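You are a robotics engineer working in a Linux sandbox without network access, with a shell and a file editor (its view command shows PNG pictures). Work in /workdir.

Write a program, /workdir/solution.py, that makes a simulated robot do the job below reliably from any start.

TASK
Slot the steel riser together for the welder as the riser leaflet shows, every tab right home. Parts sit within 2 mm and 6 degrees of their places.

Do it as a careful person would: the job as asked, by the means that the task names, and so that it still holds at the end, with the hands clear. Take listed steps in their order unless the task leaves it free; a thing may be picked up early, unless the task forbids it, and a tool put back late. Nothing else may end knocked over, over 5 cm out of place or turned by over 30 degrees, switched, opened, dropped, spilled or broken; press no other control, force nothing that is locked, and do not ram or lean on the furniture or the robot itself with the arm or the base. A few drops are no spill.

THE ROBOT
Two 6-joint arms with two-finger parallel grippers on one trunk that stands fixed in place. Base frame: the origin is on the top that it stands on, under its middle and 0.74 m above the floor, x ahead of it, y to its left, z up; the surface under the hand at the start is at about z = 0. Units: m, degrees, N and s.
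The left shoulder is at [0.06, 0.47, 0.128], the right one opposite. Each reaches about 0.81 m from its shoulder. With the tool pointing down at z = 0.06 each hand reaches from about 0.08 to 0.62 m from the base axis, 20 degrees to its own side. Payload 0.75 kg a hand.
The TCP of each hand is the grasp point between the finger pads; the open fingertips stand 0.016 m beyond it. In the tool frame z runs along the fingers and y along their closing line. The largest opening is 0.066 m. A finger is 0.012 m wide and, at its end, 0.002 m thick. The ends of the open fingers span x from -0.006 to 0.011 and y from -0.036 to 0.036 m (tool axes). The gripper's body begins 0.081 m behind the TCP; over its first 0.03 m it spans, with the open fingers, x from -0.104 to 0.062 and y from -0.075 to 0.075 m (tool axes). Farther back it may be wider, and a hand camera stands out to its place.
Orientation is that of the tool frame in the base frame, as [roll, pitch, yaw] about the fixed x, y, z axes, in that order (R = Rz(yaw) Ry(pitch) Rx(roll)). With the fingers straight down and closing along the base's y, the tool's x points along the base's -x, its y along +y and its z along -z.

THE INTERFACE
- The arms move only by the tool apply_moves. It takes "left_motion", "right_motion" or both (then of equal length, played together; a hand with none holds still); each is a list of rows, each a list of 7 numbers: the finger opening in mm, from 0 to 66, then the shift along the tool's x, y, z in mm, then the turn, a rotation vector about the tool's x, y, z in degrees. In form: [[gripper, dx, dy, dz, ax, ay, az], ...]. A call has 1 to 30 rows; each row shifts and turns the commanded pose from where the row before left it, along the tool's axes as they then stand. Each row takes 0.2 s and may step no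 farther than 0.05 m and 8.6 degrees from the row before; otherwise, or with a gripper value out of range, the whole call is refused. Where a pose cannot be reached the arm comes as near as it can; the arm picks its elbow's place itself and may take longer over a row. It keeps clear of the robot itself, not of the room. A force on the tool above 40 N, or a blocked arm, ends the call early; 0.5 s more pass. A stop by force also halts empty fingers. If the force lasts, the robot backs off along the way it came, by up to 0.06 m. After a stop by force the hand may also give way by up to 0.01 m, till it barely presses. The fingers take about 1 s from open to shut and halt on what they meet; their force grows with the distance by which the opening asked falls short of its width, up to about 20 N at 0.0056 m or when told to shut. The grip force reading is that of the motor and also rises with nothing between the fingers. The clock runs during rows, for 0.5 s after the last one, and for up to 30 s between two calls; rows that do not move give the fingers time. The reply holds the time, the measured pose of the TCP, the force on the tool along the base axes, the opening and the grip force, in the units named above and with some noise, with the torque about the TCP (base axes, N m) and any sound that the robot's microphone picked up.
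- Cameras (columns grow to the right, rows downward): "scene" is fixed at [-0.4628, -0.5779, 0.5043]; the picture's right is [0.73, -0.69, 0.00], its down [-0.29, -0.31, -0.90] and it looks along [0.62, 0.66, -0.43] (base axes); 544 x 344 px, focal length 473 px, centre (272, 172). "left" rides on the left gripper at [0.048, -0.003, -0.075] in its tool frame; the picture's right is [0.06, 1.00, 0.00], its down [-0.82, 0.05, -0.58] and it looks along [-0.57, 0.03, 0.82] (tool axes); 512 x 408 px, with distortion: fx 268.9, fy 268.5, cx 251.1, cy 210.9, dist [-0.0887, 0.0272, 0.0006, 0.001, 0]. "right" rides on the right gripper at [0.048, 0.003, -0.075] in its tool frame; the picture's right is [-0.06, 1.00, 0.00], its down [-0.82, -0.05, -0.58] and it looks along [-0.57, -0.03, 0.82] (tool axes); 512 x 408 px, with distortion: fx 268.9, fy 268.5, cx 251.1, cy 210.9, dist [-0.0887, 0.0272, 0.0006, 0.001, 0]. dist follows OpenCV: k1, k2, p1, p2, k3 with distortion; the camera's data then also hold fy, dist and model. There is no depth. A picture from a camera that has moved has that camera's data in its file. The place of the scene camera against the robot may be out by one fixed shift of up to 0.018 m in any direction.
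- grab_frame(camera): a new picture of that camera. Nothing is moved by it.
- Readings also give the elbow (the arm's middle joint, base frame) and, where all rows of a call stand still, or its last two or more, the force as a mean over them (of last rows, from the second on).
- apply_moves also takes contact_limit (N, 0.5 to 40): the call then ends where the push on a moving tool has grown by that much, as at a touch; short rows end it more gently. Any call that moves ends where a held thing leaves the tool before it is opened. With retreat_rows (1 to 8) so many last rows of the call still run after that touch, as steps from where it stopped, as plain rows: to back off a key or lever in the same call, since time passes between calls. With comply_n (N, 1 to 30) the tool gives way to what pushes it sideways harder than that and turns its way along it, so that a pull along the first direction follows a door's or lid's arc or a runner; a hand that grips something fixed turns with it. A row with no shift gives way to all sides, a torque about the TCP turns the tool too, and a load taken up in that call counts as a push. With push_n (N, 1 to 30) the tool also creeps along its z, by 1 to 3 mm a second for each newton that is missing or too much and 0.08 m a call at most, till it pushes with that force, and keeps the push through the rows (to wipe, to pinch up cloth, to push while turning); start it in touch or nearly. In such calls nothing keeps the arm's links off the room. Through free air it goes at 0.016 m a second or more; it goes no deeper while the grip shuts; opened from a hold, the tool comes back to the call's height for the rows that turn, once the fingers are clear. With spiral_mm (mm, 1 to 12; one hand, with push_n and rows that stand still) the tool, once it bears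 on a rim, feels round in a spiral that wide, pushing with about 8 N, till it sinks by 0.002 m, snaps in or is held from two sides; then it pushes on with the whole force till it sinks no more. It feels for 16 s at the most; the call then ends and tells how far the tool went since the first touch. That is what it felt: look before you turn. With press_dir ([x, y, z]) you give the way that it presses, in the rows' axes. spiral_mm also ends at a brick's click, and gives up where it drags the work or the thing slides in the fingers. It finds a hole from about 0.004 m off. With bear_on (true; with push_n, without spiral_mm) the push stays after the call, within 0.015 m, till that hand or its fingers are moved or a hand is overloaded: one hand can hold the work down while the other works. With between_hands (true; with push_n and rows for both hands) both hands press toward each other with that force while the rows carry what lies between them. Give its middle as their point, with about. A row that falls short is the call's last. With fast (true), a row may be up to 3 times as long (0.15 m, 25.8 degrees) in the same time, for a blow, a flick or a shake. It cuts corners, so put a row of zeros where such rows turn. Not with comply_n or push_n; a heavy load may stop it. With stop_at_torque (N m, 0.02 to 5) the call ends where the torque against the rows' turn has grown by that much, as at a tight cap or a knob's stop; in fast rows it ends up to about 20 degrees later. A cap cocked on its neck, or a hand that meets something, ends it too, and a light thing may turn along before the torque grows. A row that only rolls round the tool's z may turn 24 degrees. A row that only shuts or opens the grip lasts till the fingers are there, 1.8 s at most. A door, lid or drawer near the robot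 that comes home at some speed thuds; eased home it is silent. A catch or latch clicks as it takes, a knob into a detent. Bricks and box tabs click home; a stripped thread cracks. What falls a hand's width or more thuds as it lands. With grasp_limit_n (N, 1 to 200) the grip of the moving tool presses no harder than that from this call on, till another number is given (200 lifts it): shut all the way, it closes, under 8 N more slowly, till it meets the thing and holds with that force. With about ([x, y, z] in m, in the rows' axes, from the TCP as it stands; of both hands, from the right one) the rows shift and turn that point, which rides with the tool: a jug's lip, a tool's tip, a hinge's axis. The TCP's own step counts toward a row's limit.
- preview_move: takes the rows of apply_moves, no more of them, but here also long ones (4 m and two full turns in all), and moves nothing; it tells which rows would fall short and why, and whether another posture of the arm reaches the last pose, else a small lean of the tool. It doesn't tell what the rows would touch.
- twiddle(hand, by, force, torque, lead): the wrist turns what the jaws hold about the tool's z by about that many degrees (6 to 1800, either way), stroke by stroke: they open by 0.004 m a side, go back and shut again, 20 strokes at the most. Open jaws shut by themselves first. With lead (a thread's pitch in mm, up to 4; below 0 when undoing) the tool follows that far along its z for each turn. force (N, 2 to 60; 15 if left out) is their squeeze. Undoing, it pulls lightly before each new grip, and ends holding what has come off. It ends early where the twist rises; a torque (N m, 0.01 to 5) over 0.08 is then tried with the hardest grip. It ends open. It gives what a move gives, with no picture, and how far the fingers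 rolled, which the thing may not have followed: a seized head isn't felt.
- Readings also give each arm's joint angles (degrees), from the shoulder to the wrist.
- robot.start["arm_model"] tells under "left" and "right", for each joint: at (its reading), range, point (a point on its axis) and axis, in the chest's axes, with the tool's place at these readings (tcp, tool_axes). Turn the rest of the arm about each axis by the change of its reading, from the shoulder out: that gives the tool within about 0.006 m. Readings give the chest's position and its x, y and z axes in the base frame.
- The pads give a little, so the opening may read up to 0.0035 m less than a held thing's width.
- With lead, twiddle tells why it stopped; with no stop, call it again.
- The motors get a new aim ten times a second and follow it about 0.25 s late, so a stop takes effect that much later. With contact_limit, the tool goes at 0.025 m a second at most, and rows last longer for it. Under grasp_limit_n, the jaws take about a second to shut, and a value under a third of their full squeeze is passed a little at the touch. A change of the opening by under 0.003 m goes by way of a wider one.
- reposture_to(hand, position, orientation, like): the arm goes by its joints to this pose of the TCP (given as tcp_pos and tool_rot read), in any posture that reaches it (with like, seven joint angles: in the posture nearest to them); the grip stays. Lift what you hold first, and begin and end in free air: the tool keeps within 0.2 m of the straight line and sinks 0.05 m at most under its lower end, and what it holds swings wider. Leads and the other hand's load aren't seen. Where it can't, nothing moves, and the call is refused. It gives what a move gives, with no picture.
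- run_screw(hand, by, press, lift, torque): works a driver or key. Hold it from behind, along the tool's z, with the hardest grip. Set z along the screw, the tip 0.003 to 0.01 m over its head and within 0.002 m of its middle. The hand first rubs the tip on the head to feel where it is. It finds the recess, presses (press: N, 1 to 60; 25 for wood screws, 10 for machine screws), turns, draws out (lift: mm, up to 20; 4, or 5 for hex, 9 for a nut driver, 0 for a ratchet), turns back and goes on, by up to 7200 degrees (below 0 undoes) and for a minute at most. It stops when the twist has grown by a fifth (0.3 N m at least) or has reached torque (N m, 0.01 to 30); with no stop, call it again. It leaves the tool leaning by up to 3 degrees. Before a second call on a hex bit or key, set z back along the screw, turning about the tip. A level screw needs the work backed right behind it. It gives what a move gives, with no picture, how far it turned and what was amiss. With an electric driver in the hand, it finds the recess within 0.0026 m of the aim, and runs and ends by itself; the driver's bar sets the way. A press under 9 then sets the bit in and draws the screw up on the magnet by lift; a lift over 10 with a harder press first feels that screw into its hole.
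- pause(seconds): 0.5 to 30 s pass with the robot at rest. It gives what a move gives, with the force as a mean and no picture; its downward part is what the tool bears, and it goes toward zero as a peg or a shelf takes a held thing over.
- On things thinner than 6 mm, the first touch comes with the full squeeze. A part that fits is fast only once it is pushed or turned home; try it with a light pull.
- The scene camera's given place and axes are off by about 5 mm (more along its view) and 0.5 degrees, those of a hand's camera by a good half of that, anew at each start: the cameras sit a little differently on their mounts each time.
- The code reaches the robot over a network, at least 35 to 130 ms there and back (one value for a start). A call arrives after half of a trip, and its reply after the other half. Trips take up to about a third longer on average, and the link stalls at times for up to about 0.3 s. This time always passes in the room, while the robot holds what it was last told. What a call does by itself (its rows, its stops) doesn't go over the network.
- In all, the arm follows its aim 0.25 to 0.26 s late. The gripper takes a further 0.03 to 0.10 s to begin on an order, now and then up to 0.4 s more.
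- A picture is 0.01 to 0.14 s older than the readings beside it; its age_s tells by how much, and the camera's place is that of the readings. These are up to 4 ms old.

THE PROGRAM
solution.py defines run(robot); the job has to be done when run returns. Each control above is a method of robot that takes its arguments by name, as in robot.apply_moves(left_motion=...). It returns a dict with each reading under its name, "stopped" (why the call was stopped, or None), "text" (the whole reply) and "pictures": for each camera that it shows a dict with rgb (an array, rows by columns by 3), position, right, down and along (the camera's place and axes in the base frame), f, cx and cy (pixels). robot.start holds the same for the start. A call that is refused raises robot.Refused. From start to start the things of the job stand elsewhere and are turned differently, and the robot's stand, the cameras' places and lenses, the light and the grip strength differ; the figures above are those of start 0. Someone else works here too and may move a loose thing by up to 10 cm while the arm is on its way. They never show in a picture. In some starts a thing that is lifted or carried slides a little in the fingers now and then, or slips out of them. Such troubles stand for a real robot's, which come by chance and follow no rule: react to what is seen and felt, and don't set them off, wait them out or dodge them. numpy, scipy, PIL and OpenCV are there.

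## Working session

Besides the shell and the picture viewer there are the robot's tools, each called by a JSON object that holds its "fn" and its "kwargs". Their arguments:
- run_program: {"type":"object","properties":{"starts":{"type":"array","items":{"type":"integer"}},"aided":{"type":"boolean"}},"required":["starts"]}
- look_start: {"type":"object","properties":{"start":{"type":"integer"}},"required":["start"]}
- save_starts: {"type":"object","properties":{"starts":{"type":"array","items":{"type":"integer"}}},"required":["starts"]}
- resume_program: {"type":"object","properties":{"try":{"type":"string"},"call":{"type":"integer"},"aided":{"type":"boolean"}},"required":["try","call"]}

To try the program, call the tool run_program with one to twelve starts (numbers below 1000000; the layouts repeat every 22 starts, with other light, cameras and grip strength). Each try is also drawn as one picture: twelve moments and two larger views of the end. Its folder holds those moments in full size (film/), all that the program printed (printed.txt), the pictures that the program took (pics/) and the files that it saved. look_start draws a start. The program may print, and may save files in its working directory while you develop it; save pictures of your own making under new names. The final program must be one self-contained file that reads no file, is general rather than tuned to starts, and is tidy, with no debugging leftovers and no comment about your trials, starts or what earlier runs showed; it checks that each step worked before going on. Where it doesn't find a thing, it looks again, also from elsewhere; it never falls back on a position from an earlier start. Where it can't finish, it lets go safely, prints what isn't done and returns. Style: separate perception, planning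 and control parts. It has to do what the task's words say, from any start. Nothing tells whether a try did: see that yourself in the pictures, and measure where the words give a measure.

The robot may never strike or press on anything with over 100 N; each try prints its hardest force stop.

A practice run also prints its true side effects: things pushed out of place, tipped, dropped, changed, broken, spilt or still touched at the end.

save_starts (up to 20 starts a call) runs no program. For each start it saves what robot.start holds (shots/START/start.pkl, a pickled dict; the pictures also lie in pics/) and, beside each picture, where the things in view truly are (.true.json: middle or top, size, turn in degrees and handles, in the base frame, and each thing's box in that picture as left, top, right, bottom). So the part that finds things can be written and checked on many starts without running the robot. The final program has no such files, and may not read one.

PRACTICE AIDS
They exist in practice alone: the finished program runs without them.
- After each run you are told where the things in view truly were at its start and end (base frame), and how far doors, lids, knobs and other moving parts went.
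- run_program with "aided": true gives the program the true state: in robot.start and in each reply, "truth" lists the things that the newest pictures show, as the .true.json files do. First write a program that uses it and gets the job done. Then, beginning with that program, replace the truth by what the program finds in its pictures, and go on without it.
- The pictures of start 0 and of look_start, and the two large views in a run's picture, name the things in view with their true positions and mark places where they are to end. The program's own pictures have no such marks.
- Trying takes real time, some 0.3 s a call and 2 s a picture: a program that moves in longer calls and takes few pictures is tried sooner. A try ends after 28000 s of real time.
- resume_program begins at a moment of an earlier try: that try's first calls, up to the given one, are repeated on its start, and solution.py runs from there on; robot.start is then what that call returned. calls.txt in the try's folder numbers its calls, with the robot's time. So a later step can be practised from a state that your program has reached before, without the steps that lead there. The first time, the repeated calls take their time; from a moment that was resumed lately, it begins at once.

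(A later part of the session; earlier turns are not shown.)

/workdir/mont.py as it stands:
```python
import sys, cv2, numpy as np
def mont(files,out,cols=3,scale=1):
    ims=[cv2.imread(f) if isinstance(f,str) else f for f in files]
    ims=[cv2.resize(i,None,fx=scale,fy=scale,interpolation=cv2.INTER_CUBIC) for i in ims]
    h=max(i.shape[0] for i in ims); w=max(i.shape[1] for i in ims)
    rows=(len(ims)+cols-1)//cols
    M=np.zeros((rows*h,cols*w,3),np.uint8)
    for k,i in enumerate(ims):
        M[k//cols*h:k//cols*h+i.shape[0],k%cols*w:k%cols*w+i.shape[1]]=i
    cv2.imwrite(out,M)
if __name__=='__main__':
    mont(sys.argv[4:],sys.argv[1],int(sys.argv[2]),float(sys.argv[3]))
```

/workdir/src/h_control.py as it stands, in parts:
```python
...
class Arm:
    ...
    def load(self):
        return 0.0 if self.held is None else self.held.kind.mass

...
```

```bash
cd /workdir && cat src/e_kinematics.py src/f_bench.py
```

```text
# ======================================================================================
# Perception of the arms themselves: where a hand truly is when its motors give a reading.
# ======================================================================================


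class Chain:
    """The joints of one arm as its motors see them."""

    def __init__(self, model, chest):
        self.moving = [k for k, (low, high) in enumerate(model["range"]) if high > low]
        self.at = np.array(model["at"])[self.moving] * DEG
        self.limits = np.array(model["range"])[self.moving] * DEG
        self.points = np.array(model["point"])[self.moving] * 1000 + chest
        self.axes = unit(np.array(model["axis"])[self.moving])
        axes = Rotation.from_matrix(np.array(model["tool_axes"]).T).as_matrix()
        self.tool = pose(np.array(model["tcp"]) * 1000 + chest, axes)

    def layout(self, q):
        """The tool's pose, and a point on and the direction of each joint's axis."""
        T, points, axes = np.eye(4), [], []
        for point, axis, angle in zip(self.points, self.axes, q - self.at):
            R = rotation_of(axis * angle)
            T = T @ pose(point - R @ point, R)
            points.append(apply(T, point))
            axes.append(T[:3, :3] @ axis)
        return T @ self.tool, np.array(points), np.array(axes)

    def forward(self, q):
        return self.layout(q)[0]

    def jacobian(self, q):
        tool, points, axes = self.layout(q)
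        return tool, np.vstack([(np.cross(axes, tool[:3, 3] - points) @ tool[:3, :3]).T, (axes @ tool[:3, :3]).T])

    def inverse(self, T, seed):
        """Joint angles near the seed that give a pose, or None."""
        q = np.array(seed, float)
        for _ in range(40):
            tool, J = self.jacobian(q)
            step = np.linalg.lstsq(J, to_twist(inv(tool) @ T), rcond=None)[0]
            if np.abs(step).max() < 1e-5:
                return q + step
            q += step * min(1.0, 0.35 / np.abs(step).max())
        return None

    def posture(self, T):
        """The joint angles for a pose with the elbow up and the wrist unflipped, or None."""
        wrist = (T @ inv(self.tool) @ pose(self.points[4]))[:3, 3] - self.points[1]
        if np.linalg.norm(wrist) > np.linalg.norm(np.diff(self.points[[1, 2, 4]], axis=0), axis=1).sum() - 12:
            return None
        seed = np.array([0, 10, 70, 0, 90, 0]) * DEG
        ahead = self.layout(seed)[1][4] - self.points[1]
        seed[0] = self.axes[0, 2] * wrap((np.arctan2(wrist[1], wrist[0]) - np.arctan2(ahead[1], ahead[0])) / DEG) * DEG
        tool, J = self.jacobian(seed)
        seed[5] = J[5, 5] * heading(inv(tool) @ T) * DEG
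        q = self.inverse(T, seed)
        return None if q is None else wrap(q, 2 * np.pi)

    def allows(self, q, margin=2 * DEG):
        return q is not None and bool(np.all((q > self.limits[:, 0] + margin) & (q < self.limits[:, 1] - margin)))

    def gravity(self, q, load):
        """Rough torques (N m) of the links' weight and a load (kg) about the joints."""
        tool, points, axes = self.layout(q)
        centres = np.array([(points[1] + points[2]) / 2, (points[2] + points[4]) / 2, apply(tool, (5, 0, -110)), tool[:3, 3]])
        masses = np.array([0.8, 0.7, 0.9, load]) * (np.array([1, 2, 5, 5]) >= np.arange(6)[:, None])
        return 9.81e-3 * np.einsum("jm,jmk,jk->j", masses, np.cross(centres - points[:, None], -UP), axes)


class ArmModel:
    """A chain with its errors: joint zeros, sag under weight, the foot's place and the camera's seat."""

    SIGMA = np.concatenate([np.full(6, 3 * DEG), np.array([0.01, 0.1, 0.15, 0.5, 0.3, 0.01]) * DEG, [2.0, 2.0, 1.0], spread(2.5, 0.3)])

    def __init__(self, chain, mount):
        self.chain, self.mount = chain, mount
        self.errors = np.zeros(len(self.SIGMA))

    @property
    def seat(self):
        """The camera's pose in the tool frame."""
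        return self.mount @ from_twist(self.errors[15:])

    def bend(self, q, load):
        return self.errors[:6] + self.errors[6:12] * self.chain.gravity(q, load)

    def tool(self, q, load=0.0):
        return pose(self.errors[12:15]) @ self.chain.forward(q + self.bend(q, load))

    def camera(self, q, load=0.0):
        """The camera's pose and how its twist changes with the errors."""
        tool, J = self.chain.jacobian(q + self.bend(q, load))
        camera = pose(self.errors[12:15]) @ tool @ self.seat
        J = adjoint(inv(self.seat)) @ J
        return camera, np.hstack([J, J * self.chain.gravity(q, load), np.vstack([camera[:3, :3].T, np.zeros((3, 3))]), np.eye(6)])

    def reading_for(self, tool, seed=None, load=0.0):
        """The joint readings at which the tool truly has a pose, or None if it is out of reach."""
        tool = pose(-self.errors[12:15]) @ tool
        q = self.chain.posture(tool) if seed is None else self.chain.inverse(tool, seed)
        if q is not None:
            q = q - self.bend(q - self.errors[:6], load)
        return q if self.chain.allows(q) else None


class Calibration:
    """Fits both arms' errors and the sole plate's place to camera poses measured against that plate."""

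    def __init__(self, models, sole):
        self.models, self.sole = list(models), sole
        self.records = []

    def add(self, model, q, load, camera, doubt):
        root = np.linalg.cholesky(np.linalg.inv(doubt + np.diag(spread(0.25, 0.06) ** 2))).T
        self.records.append((model, q, load, inv(self.sole.pose) @ camera, root))

    def solve(self, move_sole=True):
        size = len(ArmModel.SIGMA)
        for _ in range(6):
            prior = 1 / np.concatenate([ArmModel.SIGMA] * len(self.models) + [[1e3, 1e3, 10] if move_sole else [1e-6] * 3])
            rows, residuals = [np.diag(prior)], [prior * np.concatenate([m.errors for m in self.models] + [np.zeros(3)])]
            for model, q, load, seen, root in self.records:
                camera, slope = model.camera(q, load)
                J = np.zeros((6, len(prior)))
                J[:, size * self.models.index(model):][:, :size] = slope
                J[:, -3:] = -adjoint(inv(seen))[:, [0, 1, 5]]
                residual = root @ to_twist(inv(self.sole.pose @ seen) @ camera)
                trust = (1 + residual @ residual / 40) ** -0.5
                rows.append(trust * root @ J)
                residuals.append(trust * residual)
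            step = -np.linalg.lstsq(np.vstack(rows) / prior, np.concatenate(residuals), rcond=None)[0] / prior
            for k, model in enumerate(self.models):
                model.errors += step[size * k:][:size]
            self.sole.pose = self.sole.pose @ shift(*step[-3:-1]) @ turn("z", step[-1] / DEG)


# ======================================================================================
# Perception of the bench: what stands where.
# ======================================================================================

WORK_AREA = np.array([(-90.0, -440.0), (440.0, 440.0)])
ON_LEVEL = spread((8, 8, 1.0), (0.4, 0.4, 5))
CAMERA_DOUBT = spread(0.8, 0.2)


class Part(Body):
    """A part of the kit: loose, in a rack, or seated on the work."""

    def __init__(self, kind, at, rack=None):
        super().__init__(kind.name, kind.shape, at)
        self.kind, self.rack, self.seat = kind, rack, None


def spots(step, centre=None, reach=0.0):
    """A grid of places on the bench top: all of the work area, or round a centre."""
    low, high = WORK_AREA if centre is None else (centre[:2] - reach, centre[:2] + reach)
    return np.stack(np.meshgrid(*(np.arange(a, b + step / 2, step) for a, b in zip(low, high)), [0.0]), -1).reshape(-1, 3)


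def sweep(views, shape, places, postures, slack, count):
    """The likeliest poses of a shape that is set down at any of some places in any of some postures."""
    size = np.linalg.norm(np.subtract(*shape.bounds))
    poses = np.tile(np.array(postures)[:, None], (1, len(places), 1, 1))
    poses[..., :3, 3] += places
    values = np.zeros(poses.shape[:2])
    for view in views:
        shown = np.flatnonzero(view.shows(places, -size / 4) if size < 100 else view.frames(places, -size / 4))
        tiles = np.unique(np.floor(places[shown, :2] / max(90, size)), axis=0, return_inverse=True)[1].ravel()
        for members in (shown[tiles == tile] for tile in np.unique(tiles)):
            centre = places[members].mean(0)
            moves = np.tile(np.eye(4), (len(members), 1, 1))
            moves[:, :3, 3] = places[members] - centre
            for k, posture in enumerate(postures):
                edges = world_edges(view, [Body("", shape, pose(centre) @ posture)], most=int(np.clip(size / 2, 40, 110)))
                values[k, members] += scores(view, edges, moves, slack)
    return best_apart(poses.reshape(-1, 4, 4), values.ravel(), box_corners(*np.transpose(shape.bounds)) * (size > 100), count, size / 4)


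def level_doubt(body, sigma):
    """The covariance of a body's twist, given standard deviations along the axes of the bench."""
    return about(pose(rotation=body.pose[:3, :3].T), sigma)


def snap(views, bodies, moves, slack, scenery=()):
    """Move some bodies together by whichever of many moves (world poses) matches the views best."""
    values = sum(scores(view, world_edges(view, bodies, scenery), moves, slack) for view in views)
    best = moves[np.argmax(values)]
    for body in bodies:
        body.pose = best @ body.pose


def moves_about(frame, *axes):
    return frame @ grid(*axes) @ inv(frame)


def register(view, bodies, scenery, reach):
    """Find a view's pose against known bodies, from up to some mm off."""
    expected, centre = view.pose.copy(), pose(bodies[0].pose[:3, 3], view.pose[:3, :3])
    edges = world_edges(view, bodies, scenery)
    moves = moves_about(centre, (reach, 3), (reach, 3), (min(reach, 12), 12), 0, 0, (min(reach / 5, 6), 3))
    view.pose = inv(moves[scores(view, edges, moves, 5).argmax()]) @ view.pose
    return Fit([view], scenery).look(view, bodies).tie(view, spread(reach, reach / 4), expected).solve((8, 5, 3, 2, 2))


class Bench:
    """All that is known to be on the bench."""

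    def __init__(self):
        self.sole = self.leaflet = None
        self.racks, self.parts = {}, []

    def bodies(self):
        return [body for body in (self.sole, self.leaflet, *self.racks.values(), *self.parts) if body is not None]

    def find_sole(self, view):
        """Look for the sole plate in a view whose pose may be some degrees out."""
        best, turns = (0.45, None), [shift(0, 0, SOLE_TOP) @ turn("z", yaw) for yaw in range(0, 180, 7)]
        believed = view.pose.copy()
        for at in sweep([view], SOLE, spots(9), turns, 8, 5):
            sole, view.pose = Body("sole plate", SOLE, at), believed
            share, count = register(view, [sole], [], 15).agreement()
            if count > 120 and share > best[0]:
                best = share, believed @ inv(view.pose) @ at
        view.pose = believed
        if best[1] is not None:
            self.sole = Body("sole plate", SOLE, shift(*best[1][:2, 3], SOLE_TOP) @ turn("z", heading(best[1])))
        return self.sole is not None

    def settle_on(self, views, body, scenery=None, sigma=ON_LEVEL):
        """Fit a body that rests on a level; how far the views bear it out, and with how many edges."""
        fit = Fit([body], self.bodies() if scenery is None else scenery).tie(body, level_doubt(body, sigma))
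        for view in views:
            fit.look(view, [body])
        return fit.solve((5, 3, 2)).agreement()

    def find_large(self, name, shape, view, others, places, yaws, least):
        """Look for a large thing in one view, and check it in others."""
        best, scenery = (least, None), [body for body in self.bodies() if body.name != name and getattr(body, "rack", None) != name]
        for at in sweep([view], shape, places, [turn("z", yaw) for yaw in yaws], 7, 3):
            body = Body(name, shape, at)
            snap([view], [body], moves_about(at, (9, 3), (9, 3), 0, 0, 0, (6, 1.5)), 3)
            share, count = self.settle_on([view], body, scenery)
            if share > 0.7 * least:
                share, count = self.settle_on(list(dict.fromkeys([view, *others])), body, scenery)
            print(name, np.round(body.pose[:3, 3]), round(heading(body.pose)), round(share, 2), round(count))
            if share > best[0] and count > 100:
                best = share, body.pose
        return best[1]

    def find_leaflet(self, view, others):
        at = self.find_large("leaflet", LEAFLET, view, others, spots(12), range(-150, -25, 5), 0.4)
        if at is not None:
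            self.leaflet = Body("leaflet", LEAFLET, at)

    def find_rack(self, name, view, others):
        shape, contents = RACKS[name]
        loaded = Shape(shape, *(Shape(kind.shape, frame=place) for kind, place in contents))
        at = self.find_large(name, loaded, view, others, spots(10), range(0, 360, 8), 0.4)
        if at is not None:
            self.racks[name] = Body(name, shape, at)
            self.parts += [Part(kind, at @ place, name) for kind, place in contents]

    def levels(self, places):
        """The places, each raised to the top of the rack or plate under it."""
        places = places.copy()
        for body in [self.sole, *self.racks.values()]:
            for hull in body.shape.hulls:
                top = hull.corners[:, 2].max()
                local = apply(inv(body.pose), places)
                local[:, 2] = top - 1
                over = hull.distances(local) < 0
                places[over, 2] = np.maximum(places[over, 2], top + body.pose[2, 3])
        return places

    def round_candidates(self, kind, posture, views, places, count):
        """Fitted guesses at a round part, each with its agreement and its count of edges."""
        rest = kind.postures()[posture]
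        turns = [turn("z", yaw) @ rest for yaw in (range(0, 360, 20) if posture == "lying" else (0,))]
        found = []
        for at in sweep(views, kind.shape, self.levels(places), turns, 3, count):
            part = Part(kind, at)
            near = [view for view in views if view.shows(at[None, :3, 3], -10)[0]]
            snap(near, [part], moves_about(pose(at[:3, 3]), (4, 1), (4, 1), 0, 0, 0, (10, 10) if posture == "lying" else 0), 2)
            found.append((*self.settle_on(near, part, sigma=spread((3, 3, 1), (1, 1, 10))), part))
        return found
```

```bash
cd /workdir && cat src/g_planning.py src/h_control.py; cat exlib3.py ex6.py tools2.py m17.py m19.py
```

```text
# ======================================================================================
# Planning: hand poses and ways between them that keep clear of everything.
# ======================================================================================

DOWN = turn("y", 180)


def hand_pose(position, yaw=0.0, pitch=0.0):
    """A tool pose with the fingers down. At yaw 0 its camera looks ahead; negative pitch lifts its gaze."""
    return pose(position) @ turn("z", yaw) @ turn("y", pitch) @ DOWN


def aimed(arm, target, yaw, pitch, distance, below=12.0):
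    """A tool pose whose camera has a target at a distance, so many degrees to the clear side of its axis."""
    tool, seat = hand_pose((0, 0, 0), yaw, pitch), arm.model.seat
    spot = seat[:3, 3] + distance * (turn("y", below) @ seat)[:3, 2]
    return pose(target - apply(tool, spot)) @ tool


def rod(start, end, radius):
    start, end = np.array(start, float), np.array(end, float)
    across = np.linalg.svd((end - start)[None])[2][1:]
    return Hull([centre + corner @ across for centre in (start, end) for corner in circle(0, 0, 2 * radius, 10)])


FIXTURES = Body("robot", Shape(
    rod((0, 0, 0), (0, 0, 38), 49), rod((0, 0, 38), (0, 0, 68), 42), rod((0, 0, 60), (-8, 0, 95), 30), rod((0, 0, 70), (-140, 0, 520), 20),
    *(piece for y in (-470, 470) for piece in (rod((60, y, 0), (60, y, 22), 105), rod((60, y, 0), (60, y, 170), 65)))))


class Planner:
    """Judges poses and routes by their clearance from what is on the bench and from the other arm."""

    ROOMY = 15.0
    CRUISE = 150.0

    def __init__(self, bench, arms):
        self.bench, self.arms = bench, arms

    def other(self, arm):
        return next(one for one in self.arms if one is not arm)

    @staticmethod
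    def arm_body(arm, q, opening):
        tool, points, _ = arm.layout(q)
        return Body(arm.side, Shape(*whole_hand(round(opening)).hulls, rod(*apply(inv(tool), points[[2, 4]]), 40)), tool)

    def obstacles(self, arm, but=(), other_at=None):
        other = self.other(arm)
        arm_poses = [other.q] if other_at is None else other_at
        bodies = [FIXTURES, *self.bench.bodies(), *(self.arm_body(other, q, other.opening) for q in arm_poses)]
        return [body for body in bodies if body not in but and body is not arm.held]

    def clearance(self, arm, q, obstacles, opening=None):
        """The least distance, up to ROOMY, from the hand, its forearm and its load to obstacles and table."""
        tool, joints, _ = arm.layout(q)
        points = hand_skin(round(arm.opening if opening is None else opening))
        if arm.held is not None:
            points = np.concatenate([points, apply(arm.grip, arm.held.kind.skin)])
        points = np.concatenate([apply(tool, points), np.linspace(joints[2], joints[4], 8)])
        radii = np.append(np.zeros(len(points) - 8), np.full(8, 40.0))
        least = min(self.ROOMY, 3 * points[:, 2].min())
        for body in obstacles:
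            local = apply(inv(body.pose), points)
            low, high = body.shape.bounds
            near = np.all((local > low - radii[:, None] - least) & (local < high + radii[:, None] + least), axis=1)
            for hull in body.shape.hulls if near.any() else ():
                least = min(least, (hull.distances(local[near]) - radii[near]).min())
        return least

    @staticmethod
    def line(arm, q, end):
        """Joint readings along the straight line from where q puts the tool to another pose."""
        start, joints = arm.layout(q)[0], []
        distance, angle = gap(start, end)
        count = int(max(distance / 28, angle / 7)) + 1
        for share in np.arange(1, count + 1) / count:
            q = arm.joints_for(blend(start, end, share), q)
            if q is None:
                return None
            joints.append(q)
        return joints

    @staticmethod
    def swing(arm, q, end, pace):
        """Joint readings evenly between two postures."""
        ways = [arm.layout(q + share * (end - q))[0] for share in np.linspace(0, 1, 7)]
        distance, angle = np.sum([gap(a, b) for a, b in zip(ways, ways[1:])], axis=0)
        count = int(max(distance / pace, angle / 7.6)) + 1
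        return [q + (end - q) * (k + 1) / count for k in range(count)]

    def route(self, arm, goal):
        """Joint readings from the arm's place to a goal: direct, or up, across and down; None if there is no way."""
        end, start = arm.joints_for(goal), arm.tool
        if end is None:
            return None
        obstacles = self.obstacles(arm)
        needed = min(10.0, self.clearance(arm, arm.q, obstacles), self.clearance(arm, end, obstacles)) - 2
        hang = 0 if arm.held is None else arm.held.kind.height
        hub = hand_pose((190, arm.sign * 230, 220), -90 * arm.sign)
        ways = [([], None, [])]
        for height, middle in itertools.product((self.CRUISE - 40 + hang, self.CRUISE + hang, self.CRUISE + 60 + hang), (None, hub)):
            ways.append(([shift(0, 0, max(height - start[2, 3], 0)) @ start], middle, [shift(0, 0, max(height - goal[2, 3], 0)) @ goal]))
        for up, middle, down in ways:
            joints = self.way(arm, up, middle, down, end, goal)
            if joints and all(self.clearance(arm, q, obstacles) >= needed for q in joints[:-1]):
                return joints
        return None

    def way(self, arm, up, middle, down, end, goal):
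        pace = 45.0 if arm.held is None else 32.0
        joints = self.line(arm, arm.q, up[0]) if up else []
        over = arm.joints_for(down[0]) if down else end
        if joints is None or over is None:
            return None
        stops = [over]
        if middle is not None:
            at_hub = arm.joints_for(middle)
            stops = [np.append(at_hub[:5], q[5]) for q in (arm.q, over)] + stops
        for stop in stops:
            joints += self.swing(arm, joints[-1] if joints else arm.q, stop, pace)
        descent = self.line(arm, over, goal) if down else []
        return None if descent is None else joints + descent


# ======================================================================================
# Control: the two arms.
# ======================================================================================


class Trouble(Exception):
    """A step did not work."""


class Link:
    """The robot and its newest readings."""

    def __init__(self, robot):
        self.robot, self.reading = robot, robot.start
        self.arms = [Arm(self, side) for side in ("left", "right")]

    def take(self, reply):
        self.reading = reply
        for arm in self.arms:
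            arm.read()
        return reply


class Arm:
    """One arm. Poses given to it and by it are true ones; its model turns them into motor terms."""

    DEAD_BAND = np.array([0.1, 0.4, 0.22, 0.05, 0.08, 0.04]) * DEG
    FINE = np.array([0.02, 0.03, 0.03, 0.06, 0.06, 0.1]) * DEG

    def __init__(self, link, side):
        self.link, self.side, self.sign = link, side, 1 if side == "left" else -1
        start = link.reading
        self.chain = Chain(start["arm_model"][side], np.array(start["chest position"]) * 1000)
        self.model = ArmModel(self.chain, inv(self.read_pose()) @ View(start["pictures"][side]).pose)
        self.q = self.chain.at.copy()
        self.aim = self.q.copy()
        self.slack = np.zeros(6)
        self.opening = OPEN
        self.held, self.grip = None, None
        self.drift = np.eye(4)

    def value(self, name):
        return self.link.reading[f"{self.side}_{name}"]

    def read_pose(self):
        return pose(np.array(self.value("tcp_pos")) * 1000, Rotation.from_euler("xyz", self.value("tool_rot"), degrees=True).as_matrix())

    def read(self):
        """Joint angles from both the joint and the tool readings, which are rounded differently."""
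        q = np.array(self.value("joint angles"))[self.chain.moving] * DEG
        tool, J = self.chain.jacobian(q)
        weight = 1 / spread(0.08, 0.04)
        rows = np.vstack([J * weight[:, None], np.eye(6) / (0.05 * DEG)])
        self.q = q + np.linalg.lstsq(rows, np.append(to_twist(inv(tool) @ self.read_pose()) * weight, np.zeros(6)), rcond=None)[0]
        if self.held is not None:
            self.held.pose = self.tool @ self.grip

    @property
    def width(self):
        return self.value("width") * 1000

    @property
    def load(self):
        return 0.0 if self.held is None else self.held.kind.mass

    @property
    def tool(self):
        return self.drift @ self.model.tool(self.q, self.load)

    def layout(self, q):
        """The true tool pose, joint places and joint axes at some readings."""
        tool, points, axes = self.chain.layout(q + self.model.bend(q, self.load))
        return self.drift @ pose(self.model.errors[12:15]) @ tool, points, axes

    def joints_for(self, tool, seed=None):
        return self.model.reading_for(inv(self.drift) @ tool, seed, self.load)

    def rows_through(self, aims):
        rows, last = [], self.chain.forward(self.aim)
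        for command in map(self.chain.forward, aims):
            distance, angle = gap(last, command)
            count = int(max(distance / 49, angle / 8.4)) + 1
            for part in [blend(last, command, (k + 1) / count) for k in range(count)]:
                twist = to_twist(inv(last) @ part)
                rows.append([float(v) for v in (self.opening, *twist[:3], *(twist[3:] / DEG))])
                last = part
        return rows

    def send(self, aims, **options):
        """Give the motors some aims (joint angles) in turn; the reason if the robot stopped or fell short."""
        rows, before = self.rows_through(aims), self.q
        for first in range(0, len(rows), 30):
            reply = self.link.take(self.link.robot.apply_moves(**{f"{self.side}_motion": rows[first:first + 30]}, **options))
            if reply["stopped"] or "out of reach" in reply["text"]:
                self.aim, self.slack = self.q.copy(), np.zeros(6)
                return reply["stopped"] or "out of reach"
        moved, asked = self.q - before, aims[-1] - self.aim
        self.aim = aims[-1]
        self.slack = np.clip(self.slack + asked - moved, -self.DEAD_BAND, self.DEAD_BAND)
        sliding = (np.abs(moved) > 0.1 * DEG) & (moved * asked > 0)
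        self.slack[sliding] = (np.sign(moved) * self.DEAD_BAND)[sliding]
        return None

    def follow(self, joints):
        """Go along some joint readings."""
        reason = self.send(joints)
        if reason:
            raise Trouble(f"the {self.side} arm was stopped ({reason})")

    def nudge(self, tool):
        """One small step toward a pose, with each joint's aim led across its dead band."""
        error = self.joints_for(tool, self.q) - self.q
        lead = np.sign(error) * self.DEAD_BAND * np.clip(np.abs(error) / self.FINE - 0.5, 0, 1)
        return self.send([self.aim + 0.85 * error + np.where(np.abs(error) > self.FINE, lead - self.slack, 0)])

    def set_fingers(self, opening):
        self.opening = opening
        return self.send([self.aim] * 2)

    def picture(self):
        """A view from the hand's camera, with the fingers of both hands screened off."""
        view = View(self.link.robot.grab_frame(camera=self.side)["pictures"][self.side])
        view.pose = self.tool @ self.model.seat
        for arm in self.link.arms:
            view.screen_off((fingers if arm is self else whole_hand)(round(max(arm.width, 0))), arm.tool)
        return view


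import pickle,time
np.set_printoptions(precision=2,suppress=True,linewidth=170)
LOG=[];MOVES=[];OUT=open('ex.txt','w');T0=time.time()
def P(*a): print(*a,file=OUT,flush=True)
_pic=Arm.picture; _send=Arm.send
def picture(self):
    class Spy:
        def grab_frame(s,camera):
            s.r=real.grab_frame(camera=camera); return s.r
    real=self.link.robot; spy=Spy(); self.link.robot=spy
    try: v=_pic(self)
    finally: self.link.robot=real
    v.index=len(LOG)
    LOG.append(dict(tag=getattr(self.link,'tag',''),side=self.side,pic=spy.r['pictures'][self.side],pose=v.pose.copy(),tools={a.side:a.tool for a in self.link.arms},widths={a.side:a.width for a in self.link.arms},
       seat=self.model.seat,q={a.side:a.q for a in self.link.arms},truth=spy.r.get('truth'),time=self.link.reading['time']))
    return v
def send(self,aims,**o):
    a0,q0=self.aim.copy(),self.q.copy(); r=_send(self,aims,**o)
    MOVES.append(dict(side=self.side,a0=a0,q0=q0,aims=np.array(aims),q=self.q.copy(),load=self.load,r=r,t=self.link.reading['time'],f=self.value('ft_force'),w=self.width,tag=getattr(self.link,'tag','')))
    if r: P('STOP',self.side,r,self.link.reading['text'][:400])
    return r
Arm.picture=picture; Arm.send=send
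def save(start=None):
    st={k:v for k,v in start.items()} if start else None
    pickle.dump(dict(pics=LOG,moves=MOVES,start=st),open('log.pkl','wb'))
class B0:
    def __init__(s): s.list=[]
    def bodies(s): return s.list
def run(robot):
  try:
    link=Link(robot); L,R=link.arms; bench=B0(); pl=Planner(bench,link.arms)
    def go(arm,T):
        j=pl.route(arm,T)
        if j is None: P('no route',arm.side,T[:3,3]); return False
        try: arm.follow(j)
        except Trouble as e: P(e); return False
        return True
    def park(a): go(a,hand_pose((170,a.sign*260,230),-90*a.sign))
    for a in (L,R): a.follow(pl.line(a,a.q,shift(-60,0,20)@a.tool)); park(a)
    t=[t for t in robot.start['truth'] if t['name']=='slotted sole plate']
    S=np.array(t[0]['centre'])*1000+(0,0,6) if t else np.array([130,30,12.])
    for a in (L,R):
        link.tag='first'; go(a,aimed(a,np.array([140,a.sign*40,0]),-90*a.sign,10,330,5)); a.picture()
        link.tag='cal'
        for yaw,pitch,dist,up in [(-90,10 if a is L else 3,200,5),(-90,-25,220,10),(-30,0,210,15),(-150,0,210,15)]:
            if go(a,aimed(a,S,a.sign*yaw,pitch,dist,up)): a.picture()
        link.tag='survey'
        for x,y,yaw,pitch in ([(150,250,-90,5),(230,170,-20,0),(40,200,-120,0)] if a is L else [(230,-150,20,0),(230,-310,20,0),(60,-290,90,5),(40,-140,110,0)]):
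            if go(a,aimed(a,np.array([x,y,0]),yaw,pitch,290,12)): a.picture()
        park(a)
    P('time',time.time()-T0,link.reading['time'])
  finally: save(robot.start)
from tools import *
loadsrc(globals(),'h')
def start_of(k): return pickle.load(open(f'/workdir/shots/{k}/start.pkl','rb'))
def truth_of(k):
    import json
    out={}
    for f in glob.glob(f'/workdir/shots/{k}/pics/*.true.json'):
        for t in json.load(open(f))['things']: out[(t['name'],tuple(t['centre']))]=t
    return list(out.values())
class FakeRobot:
    def __init__(s,k): s.start=start_of(k)
def draw_hulls(im,v,body,col=(0,0,255)):
    for h in body.shape.hulls:
        px=v.project(apply(body.pose,h.corners)); cv2.polylines(im,[cv2.convexHull(np.round(px).astype(np.int32))],True,col)
class Replay:
    """Rebuilds views from a log."""
    def __init__(s,run):
        D=pickle.load(open(run+'/log.pkl','rb')); s.pics=D['pics']; s.moves=D['moves']; s.start=D['start']; s.D=D
        s.link=Link(s); s.arms={a.side:a for a in s.link.arms}
    def view(s,i,logged=False):
        l=s.pics[i]; v=View(l['pic']); v.index=i
        for side,a in s.arms.items(): a.q=l['q'][side]
        tools=l['tools'] if logged else {k:a.tool for k,a in s.arms.items()}
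        v.pose=l['pose'].copy() if logged else tools[l['side']]@s.arms[l['side']].model.seat
        for side in s.arms: v.screen_off((fingers if side==l['side'] else whole_hand)(round(max(l['widths'][side],0))),tools[side])
        return v
from tools2 import *
import time
k=int(sys.argv[1]); rp=Replay(f'runs/012_start{k}'); t=time.time()
bench=Bench(); print('start',k,bench.find_sole(rp.view(0)),bench.sole.pose[:3,3],heading(bench.sole.pose),round(time.time()-t,1))
cal=Calibration([a.model for a in rp.link.arms],bench.sole); out=[]
for i,l in enumerate(rp.pics):
    v=rp.view(i); T0=v.pose.copy(); arm=rp.arms[l['side']]
    n=sum(r[0] is arm.model for r in cal.records)
    f=register(v,[bench.sole],[],[75,24,15,9][min(n,3)]); share,count=f.agreement()
    out.append(f"{i}:{share:.2f}/{count:.0f} {gap(T0,v.pose)[0]:.1f},{gap(T0,v.pose)[1]:.1f}")
    if share>0.45 and count>100: cal.add(arm.model,arm.q,0,v.pose,f.doubt(v)); cal.solve()
print(' '.join(out)); print(bench.sole.pose[:3,3],heading(bench.sole.pose),round(time.time()-t,1))
pickle.dump((bench.sole.pose,[a.model.errors for a in rp.link.arms]),open(f'v/cal{k}.pkl','wb'))
from tools2 import *
import time
k=int(sys.argv[1]); rp=Replay(f'runs/012_start{k}'); t=time.time()
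bench=Bench(); S,E=pickle.load(open(f'v/cal{k}.pkl','rb')); bench.sole=Body('sole plate',SOLE,S)
for a,e in zip(rp.link.arms,E): a.model.errors=e
V=[rp.view(i) for i in range(len(rp.pics))]
W=pose(S[:3,3]*(1,1,0))@turn('z',wrap(heading(S)+90,180))@shift(-130,-50,0)
TR=[(t['name'],W@pose(np.array(t['centre'])*(1000,1000,0))@turn('z',t['yaw']),t) for t in truth_of(k)]
def err(name,T):
    c=[x for x in TR if x[0]==name]; x=min(c,key=lambda x:np.linalg.norm((x[1]-T)[:2,3])); return (inv(x[1])@T)[:3,3].round(1),round(wrap(heading(T)-heading(x[1])),1)
if __name__=='__main__':
    sv=[V[i] for i in (0,5,6,7,8,13,14,15,16)]
    for i in (6,13):
        if bench.leaflet is None: bench.find_leaflet(V[i],sv)
    print(k,'LEAF',bench.leaflet and err('riser leaflet',bench.leaflet.pose),round(time.time()-t,1))
    for name,order in(('plate rack',(5,7,6)),('bush rack',(8,16,13))):
        for i in order:
            if name not in bench.racks: bench.find_rack(name,V[i],sv)
        print(k,name.upper(),name in bench.racks and err(name,bench.racks[name].pose),round(time.time()-t,1))
    pickle.dump(({n:b.pose for n,b in bench.racks.items()},bench.leaflet and bench.leaflet.pose),open(f'v/racks{k}.pkl','wb'))
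```

```bash
cd /workdir && cat tools.py show2.py; ls runs; ls runs/012_start0; python3 - <<'E'
import json,glob
for f in sorted(glob.glob('shots/0/pics/*.true.json'))[:1]:
    print(json.dumps(json.load(open(f)))[:3000])
E
```

```text
import pickle,sys,glob,os
import numpy as np, cv2
from mont import mont
np.set_printoptions(precision=2,suppress=True,linewidth=170)
def loadsrc(g,upto='zzz'):
    for f in sorted(glob.glob('/workdir/src/*.py')):
        if os.path.basename(f)[0]<=upto: exec(compile(open(f).read(),f,'exec'),g)
def overlay(view,sights,scale=3,crop=None,gain=1.4,rot=False):
    im=cv2.resize(np.clip(view.rgb[...,::-1]*gain,0,255).astype(np.uint8),None,fx=scale,fy=scale,interpolation=cv2.INTER_CUBIC)
    allp=[]
    for s in sights:
        if s.view is not view or not len(s): continue
        if not hasattr(s,'found'): s.measure(2)
        e,sup,local=s.residuals(0.9)
        px=(view.pixels(local)+0.5)*scale-0.5; allp.append(px)
        for p,u in zip(px,sup):
            cv2.circle(im,(int(round(p[0]*4)),int(round(p[1]*4))),4 if scale>=2 else 2,(0,255,0) if u>0.4 else (0,0,255),-1,shift=2)
    if crop=='auto' and allp:
        a=np.concatenate(allp); lo=np.maximum(a.min(0)-30,0).astype(int); hi=(a.max(0)+30).astype(int)
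        im=im[lo[1]:hi[1],lo[0]:hi[0]]
    elif crop is not None and crop!='auto': im=im[crop[1]*scale:crop[3]*scale,crop[0]*scale:crop[2]*scale]
    return cv2.rotate(im,cv2.ROTATE_180) if rot else im
def rectify(view,T,xr,yr,res=0.1):
    xs=np.arange(xr[0],xr[1],res); ys=np.arange(yr[1],yr[0],-res)
    X,Y=np.meshgrid(xs,ys); P=np.stack([X,Y,0*X],-1).reshape(-1,3)
    px=view.project(P@T[:3,:3].T+T[:3,3]).reshape(*X.shape,2).astype(np.float32)
    return cv2.remap(view.rgb,px,None,cv2.INTER_CUBIC)
def gridimg(im,xr,yr,res,gain=1.4,every=10):
    im=np.clip(im[...,::-1]*gain,0,255).astype(np.uint8).copy()
    for x in range(int(np.ceil(xr[0]/every))*every,int(xr[1])+1,every):
        u=int(round((x-xr[0])/res)); cv2.putText(im,str(x),(u-8,12),0,0.4,(255,255,0))
        for y in range(int(np.ceil(yr[0]/every))*every,int(yr[1])+1,every):
            v=int(round((yr[1]-y)/res)); cv2.drawMarker(im,(u,v),(255,255,0),0,7)
    for y in range(int(np.ceil(yr[0]/every))*every,int(yr[1])+1,every):
        cv2.putText(im,str(y),(2,int(round((yr[1]-y)/res))+4),0,0.4,(255,255,0))
    return im
def darkmask(view):
    g=cv2.GaussianBlur(view.rgb.max(2),(0,0),1)
    m=np.zeros(g.shape,np.uint8)
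    for poly in ([(0,185),(170,143),(175,175),(90,408),(0,408)],[(512,185),(322,143),(318,175),(400,408),(512,408)]): cv2.fillPoly(m,[np.array(poly)],1)
    view.clear=m==0
from tools import *
D=pickle.load(open(sys.argv[1]+'/log.pkl','rb'))['pics']
sel=sys.argv[2].split(',')
L=[(i,l) for i,l in enumerate(D) if any((s.isdigit() and int(s)==i) or (not s.isdigit() and l['tag'].startswith(s)) for s in sel)]
ims=[]
for i,l in L:
    im=cv2.rotate((255*(l['pic']['rgb'][...,::-1]/255.)**0.75).astype(np.uint8),cv2.ROTATE_180).copy()
    cv2.putText(im,f"{i} {l['side'][0]} {l['tag']}",(3,16),0,0.6,(0,255,255),1); ims.append(im)
mont(ims,'v/a.png',int(sys.argv[3]) if len(sys.argv)>3 else 3,float(sys.argv[4]) if len(sys.argv)>4 else 1)
002_start1
004_start0
005_start0
006_start0
006_start2
007_start0
008_start0
009_start0
010_start0
011_start0
012_start1
012_start11
012_start13
012_start15
012_start17
012_start18
012_start20
012_start3
012_start4
012_start5
012_start7
012_start9
{"time_s": 0.0, "things": [{"name": "cheek plate", "centre": [0.107, 0.336, 0.045], "size": [0.108, 0.006, 0.08], "yaw": 20.0, "tilt": 0, "foot_top_z": [0.005, 0.085]}, {"name": "cross web", "centre": [0.138, 0.25, 0.04], "size": [0.104, 0.006, 0.071], "yaw": 20.0, "tilt": 0, "foot_top_z": [0.005, 0.076], "box": [299, -6, 308, 0]}, {"name": "tabbed gusset", "centre": [0.132, -0.113, 0.034], "size": [0.03, 0.006, 0.057], "yaw": 0.0, "tilt": 0, "foot_top_z": [0.005, 0.062]}, {"name": "short bush", "centre": [-0.005, -0.214, 0.011], "size": [0.026, 0.026, 0.022], "yaw": 165.0, "tilt": 0, "foot_top_z": [0.0, 0.022]}, {"name": "cheek plate", "centre": [0.122, 0.293, 0.045], "size": [0.108, 0.006, 0.08], "yaw": 20.0, "tilt": 0, "foot_top_z": [0.005, 0.085]}, {"name": "cross web", "centre": [0.154, 0.206, 0.04],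 "size": [0.104, 0.006, 0.071], "yaw": 20.0, "tilt": 0, "foot_top_z": [0.005, 0.076], "box": [258, -6, 267, 11]}, {"name": "tabbed gusset", "centre": [0.132, -0.159, 0.034], "size": [0.03, 0.006, 0.057], "yaw": 0.0, "tilt": 0, "foot_top_z": [0.005, 0.062]}, {"name": "short bush", "centre": [-0.013, -0.124, 0.011], "size": [0.026, 0.026, 0.022], "yaw": 166.0, "tilt": 0, "foot_top_z": [0.0, 0.022]}, {"name": "slotted top plate", "centre": [0.196, -0.159, 0.021], "size": [0.12, 0.056, 0.008], "yaw": -90.0, "tilt": 0, "foot_top_z": [0.017, 0.025]}, {"name": "tall boss", "centre": [0.316, -0.312, 0.014], "size": [0.03, 0.03, 0.028], "yaw": 169.0, "tilt": 0, "foot_top_z": [0.0, 0.028]}, {"name": "brass pilot", "centre": [0.264, -0.102, 0.02], "size": [0.018, 0.018, 0.039], "yaw": 85.0, "tilt": 0, "foot_top_z": [0.0, 0.039], "box": [-13, 36, 13, 53]}, {"name": "riser leaflet", "centre": [0.402, -0.012, 0.133], "size": [0.42, 0.193, 0.265], "yaw": -94.0, "tilt": 0, "foot_top_z": [0.0, 0.265], "box": [-14, 63, 239, 349]}, {"name": "bush rack", "centre": [0.13, -0.175, 0.009], "size": [0.17, 0.19, 0.017], "yaw": -90.0, "tilt": 0, "foot_top_z": [0.0, 0.017], "box": [-13, 0, 7, 8]}, {"name": "slotted sole plate", "centre": [0.13, 0.05, 0.006], "size": [0.19, 0.128, 0.012], "yaw": -90.0, "tilt": 0, "foot_top_z": [0.0, 0.012]}, {"name": "plate rack", "centre": [0.13, 0.271, 0.008], "size": [0.17, 0.13, 0.016], "yaw": -70.0, "tilt": 0, "foot_top_z": [0.0, 0.017], "box": [246, -6, 368, 29]}, {"name": "red guide post", "centre": [0.436, -0.438, 0.043], "size": [0.021, 0.021, 0.072], "yaw": -90.0, "tilt": 0, "foot_top_z": [0.007, 0.079]}]}ls: cannot access 'runs/012_start0': No such file or directory
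```

```bash
cd /workdir && sed -i 's/^def err(name,T):/def err(name,T):\n    if not [x for x in TR if x[0]==name]: return T[:3,3].round(),round(heading(T))/' m19.py && (for k in 0 1 2 3 4 5; do python3 m19.py $k; done > v/r1.txt 2>&1 &  for k in 7 9 11 13 17 18 20; do [ -d runs/012_start$k ] && python3 m19.py $k; done > v/r2.txt 2>&1; wait); cat v/r1.txt v/r2.txt
```

```text
Traceback (most recent call last):
  File "/workdir/m19.py", line 3, in <module>
    k=int(sys.argv[1]); rp=Replay(f'runs/012_start{k}'); t=time.time()
                           ~~~~~~^^^^^^^^^^^^^^^^^^^^^^
  File "/workdir/tools2.py", line 18, in __init__
    D=pickle.load(open(run+'/log.pkl','rb')); s.pics=D['pics']; s.moves=D['moves']; s.start=D['start']; s.D=D
                  ~~~~^^^^^^^^^^^^^^^^^^^^^
FileNotFoundError: [Errno 2] No such file or directory: 'runs/012_start0/log.pkl'
leaflet [442. -16.   0.] -88 0.41 94
leaflet [262. -23.  -0.] -50 0.25 36
leaflet [440.  99.  -0.] -89 0.36 99
leaflet [240.  75.  -0.] -134 0.21 214
leaflet [298.  95.   3.] -89 0.61 173
leaflet [440. 120.  -0.] -89 0.4 99
1 LEAF (array([298.,  95.,   3.]), -89) 1.2
plate rack [113. 284.   1.] -112 0.69 3432
plate rack [113. 284.   1.] 68 0.48 3472
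plate rack [ 151. -148.    0.] 9 0.2 5815
1 PLATE RACK (array([113., 284.,   1.]), -112) 11.6
bush rack [ 126. -170.   -1.] -92 0.73 3926
bush rack [113. 293.  -3.] 156 0.25 1931
bush rack [145. 384.  -1.] 142 0.14 947
1 BUSH RACK (array([ 126., -170.,   -1.]), -92) 17.1
Traceback (most recent call last):
  File "/workdir/m19.py", line 3, in <module>
    k=int(sys.argv[1]); rp=Replay(f'runs/012_start{k}'); t=time.time()
                           ~~~~~~^^^^^^^^^^^^^^^^^^^^^^
  File "/workdir/tools2.py", line 18, in __init__
    D=pickle.load(open(run+'/log.pkl','rb')); s.pics=D['pics']; s.moves=D['moves']; s.start=D['start']; s.D=D
                  ~~~~^^^^^^^^^^^^^^^^^^^^^
FileNotFoundError: [Errno 2] No such file or directory: 'runs/012_start2/log.pkl'
leaflet [454. -65.   1.] -90 0.36 104
leaflet [291. 267.   1.] -87 0.6 129
leaflet [450. 198.  -0.] -86 0.38 84
3 LEAF (array([-209.5,  -93.3,    1.5]), np.float64(-0.2)) 0.7
plate rack [182. 270.   1.] -96 0.77 3871
plate rack [182. 270.   1.] 84 0.51 4095
plate rack [173. 179.   0.] 84 0.42 4837
3 PLATE RACK (array([0.1, 0.5, 0.5]), np.float64(-0.2)) 12.0
bush rack [ 120. -183.    1.] -86 0.76 3632
bush rack [220. 274.   1.] 164 0.25 1747
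bush rack [155. 273.  -5.] 84 0.32 1867
3 BUSH RACK (array([ 0.5, -0.3,  0.5]), np.float64(-0.5)) 16.8
leaflet [291.  16.   3.] -93 0.85 173
leaflet [171. -48.  -0.] -63 0.24 227
leaflet [303. 217.  -0.] -89 0.41 101
4 LEAF (array([  0.2, -95. ,   3.3]), np.float64(-0.2)) 1.2
plate rack [156. 269.   1.] -78 0.8 3895
plate rack [156. 269.   1.] 102 0.53 4186
plate rack [  70. -147.    2.] 89 0.23 5266
4 PLATE RACK (array([-0.4, -0.3,  1. ]), np.float64(0.0)) 10.5
bush rack [  99. -177.    1.] -90 0.81 3852
bush rack [126. 268.  -0.] 102 0.25 187
bush rack [160. 236.   1.] -1 0.29 2176
4 BUSH RACK (array([ 0.4, -0.4,  0.5]), np.float64(-0.3)) 15.5
leaflet [ 302. -139.   -0.] -93 0.33 129
leaflet [313. 187.   0.] -95 0.67 104
leaflet [444. -41.   0.] -101 0.29 85
5 LEAF (array([-109. ,  -92.9,    0.5]), np.float64(-0.0)) 0.9
plate rack [183. 285.   0.] -80 0.76 3153
plate rack [183. 285.   0.] 100 0.52 3477
plate rack [  94. -145.    1.] 95 0.23 6014
5 PLATE RACK (array([-0.4, -0.3,  0.4]), np.float64(-0.2)) 10.6
bush rack [ 129. -177.    0.] -91 0.75 4114
bush rack [155. 290.  -2.] 98 0.21 1565
bush rack [178. 254.  -0.] 11 0.22 2217
5 BUSH RACK (array([ 0.3, -0.2,  0. ]), np.float64(-0.0)) 17.1
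leaflet [411. -47.   0.] -93 0.4 97
leaflet [412.  88.   0.] -95 0.35 93
leaflet [ 278. -136.    0.] -90 0.32 130
leaflet [270.  80.   3.] -93 0.86 180
leaflet [410.  98.   1.] -95 0.45 93
leaflet [237.  73.  -1.] -131 0.24 207
7 LEAF (array([  0.2, -94.6,   3.4]), np.float64(0.1)) 1.4
plate rack [163. 268.   1.] 82 0.53 3986
plate rack [164. 268.   1.] -98 0.76 3691
plate rack [ 118. -155.    0.] 174 0.25 5938
7 PLATE RACK (array([0. , 0.5, 0.5]), np.float64(-0.1)) 13.0
bush rack [203. 260.  -0.] 165 0.24 1972
bush rack [ 132. -173.    0.] -90 0.75 3902
bush rack [133. 278.   0.] 83 0.26 1986
7 BUSH RACK (array([ 0.2, -0.8,  0.2]), np.float64(-0.2)) 18.9
leaflet [150. -54.   0.] -67 0.25 214
leaflet [ 297. -153.   -0.] -98 0.19 171
leaflet [345. 169.   1.] -103 0.55 93
leaflet [320.  63.   3.] -103 0.77 153
leaflet [230.  59.   0.] -135 0.21 204
leaflet [ 202. -343.   -0.] -106 0.24 156
9 LEAF (array([  0.4, -95.3,   3.3]), np.float64(0.0)) 1.5
plate rack [132. 259.   1.] -78 0.72 3696
plate rack [132. 259.   1.] 102 0.5 4037
plate rack [ 141. -148.   -0.] -99 0.21 5545
9 PLATE RACK (array([-0. , -0.7,  0.5]), np.float64(-0.2)) 13.3
bush rack [ 130. -180.    1.] -91 0.72 3842
bush rack [136. 235.   1.] -1 0.28 2026
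bush rack [102. 261.  -1.] 101 0.21 180
9 BUSH RACK (array([ 0.4, -0.5,  0.6]), np.float64(-0.0)) 19.0
leaflet [319. -38.   1.] -87 0.66 167
leaflet [174. -47.   1.] -66 0.23 223
leaflet [441. -45.   0.] -56 0.25 44
11 LEAF (array([ -0. , -88.8,   1. ]), np.float64(1.6)) 0.6
plate rack [172. 264.   1.] -107 0.77 4081
plate rack [172. 265.   1.] 73 0.52 4300
plate rack [ 119. -155.   -0.] -3 0.23 5832
11 PLATE RACK (array([-0.4,  0.1,  0.6]), np.float64(-0.3)) 16.6
bush rack [ 132. -174.    0.] -90 0.8 3933
bush rack [151. 243.  -0.] 1 0.22 2153
bush rack [168. 269.  -2.] 156 0.24 2157
11 BUSH RACK (array([ 0.2, -0. ,  0.2]), np.float64(-0.1)) 24.9
leaflet [256. -21.   1.] -50 0.21 181
leaflet [322. -36.   1.] -81 0.81 149
leaflet [448. -27.   0.] -56 0.27 46
13 LEAF (array([ -0.9, -93.5,   1.3]), np.float64(-0.2)) 0.9
plate rack [ 88. 258.   0.] -82 0.72 3890
plate rack [ 91. 258.   0.] 98 0.5 4006
plate rack [ 114. -161.   -0.] 175 0.25 5554
13 PLATE RACK (array([0.1, 0.1, 0. ]), np.float64(0.0)) 10.7
bush rack [ 129. -175.    1.] -90 0.77 3799
bush rack [116. 261.  -1.] -81 0.29 1940
bush rack [ 78. 248.  -1.] 179 0.26 2123
13 BUSH RACK (array([ 0.2, -0.5,  0.6]), np.float64(-0.0)) 14.9
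leaflet [404. -15.  -0.] -92 0.33 106
leaflet [172. -45.   0.] -60 0.22 221
leaflet [265.  -9.   2.] -91 0.44 206
17 LEAF (array([107.8, -93.4,   1.6]), np.float64(0.1)) 0.7
plate rack [156. 277.   1.] -94 0.65 3522
plate rack [149. 277.   1.] 86 0.43 3714
plate rack [ 110. -131.   -1.] 173 0.22 5211
17 PLATE RACK (array([-1. ,  0.2,  1. ]), np.float64(0.4)) 8.5
bush rack [ 125. -150.    0.] -91 0.75 3873
bush rack [194. 281.   1.] 170 0.26 1801
bush rack [177. 219.  -1.] -95 0.26 255
17 BUSH RACK (array([-0.4, -0.5,  0.4]), np.float64(-0.5)) 12.2
leaflet [315. -18.   0.] -97 0.77 136
leaflet [233. -35.   0.] -55 0.24 36
leaflet [344. 218.   0.] -97 0.33 100
18 LEAF (array([ -2.1, -93. ,   0.3]), np.float64(0.2)) 0.6
plate rack [139. 279.   0.] -105 0.71 3615
plate rack [139. 279.   0.] 75 0.48 3975
plate rack [116. 190.   0.] 76 0.36 4717
18 PLATE RACK (array([-0.8, -0. ,  0.5]), np.float64(0.5)) 8.7
bush rack [ 131. -176.    0.] -90 0.69 3992
bush rack [142. 245.  -0.] 10 0.22 224
bush rack [143. 284.  -1.] 163 0.22 2078
18 BUSH RACK (array([ 0.3, -0.3,  0.3]), np.float64(-0.1)) 12.7
leaflet [225.  -9.   0.] -49 0.26 33
leaflet [320.  19.   3.] -103 0.78 148
leaflet [367. 214.   1.] -99 0.38 75
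20 LEAF (array([  0.6, -94.5,   2.7]), np.float64(0.4)) 0.7
plate rack [142. 262.   1.] -77 0.75 3983
plate rack [142. 262.   1.] 103 0.52 4245
plate rack [  72. -120.   -1.] -3 0.23 5683
20 PLATE RACK (array([-0.3,  0.1,  1.1]), np.float64(0.0)) 9.8
bush rack [ 128. -175.    0.] -90 0.72 3881
bush rack [125. 269.  -2.] 14 0.23 1826
bush rack [127. 249.  -1.] -174 0.24 2063
20 BUSH RACK (array([ 0.3, -0.3,  0.1]), np.float64(-0.0)) 14.2
```

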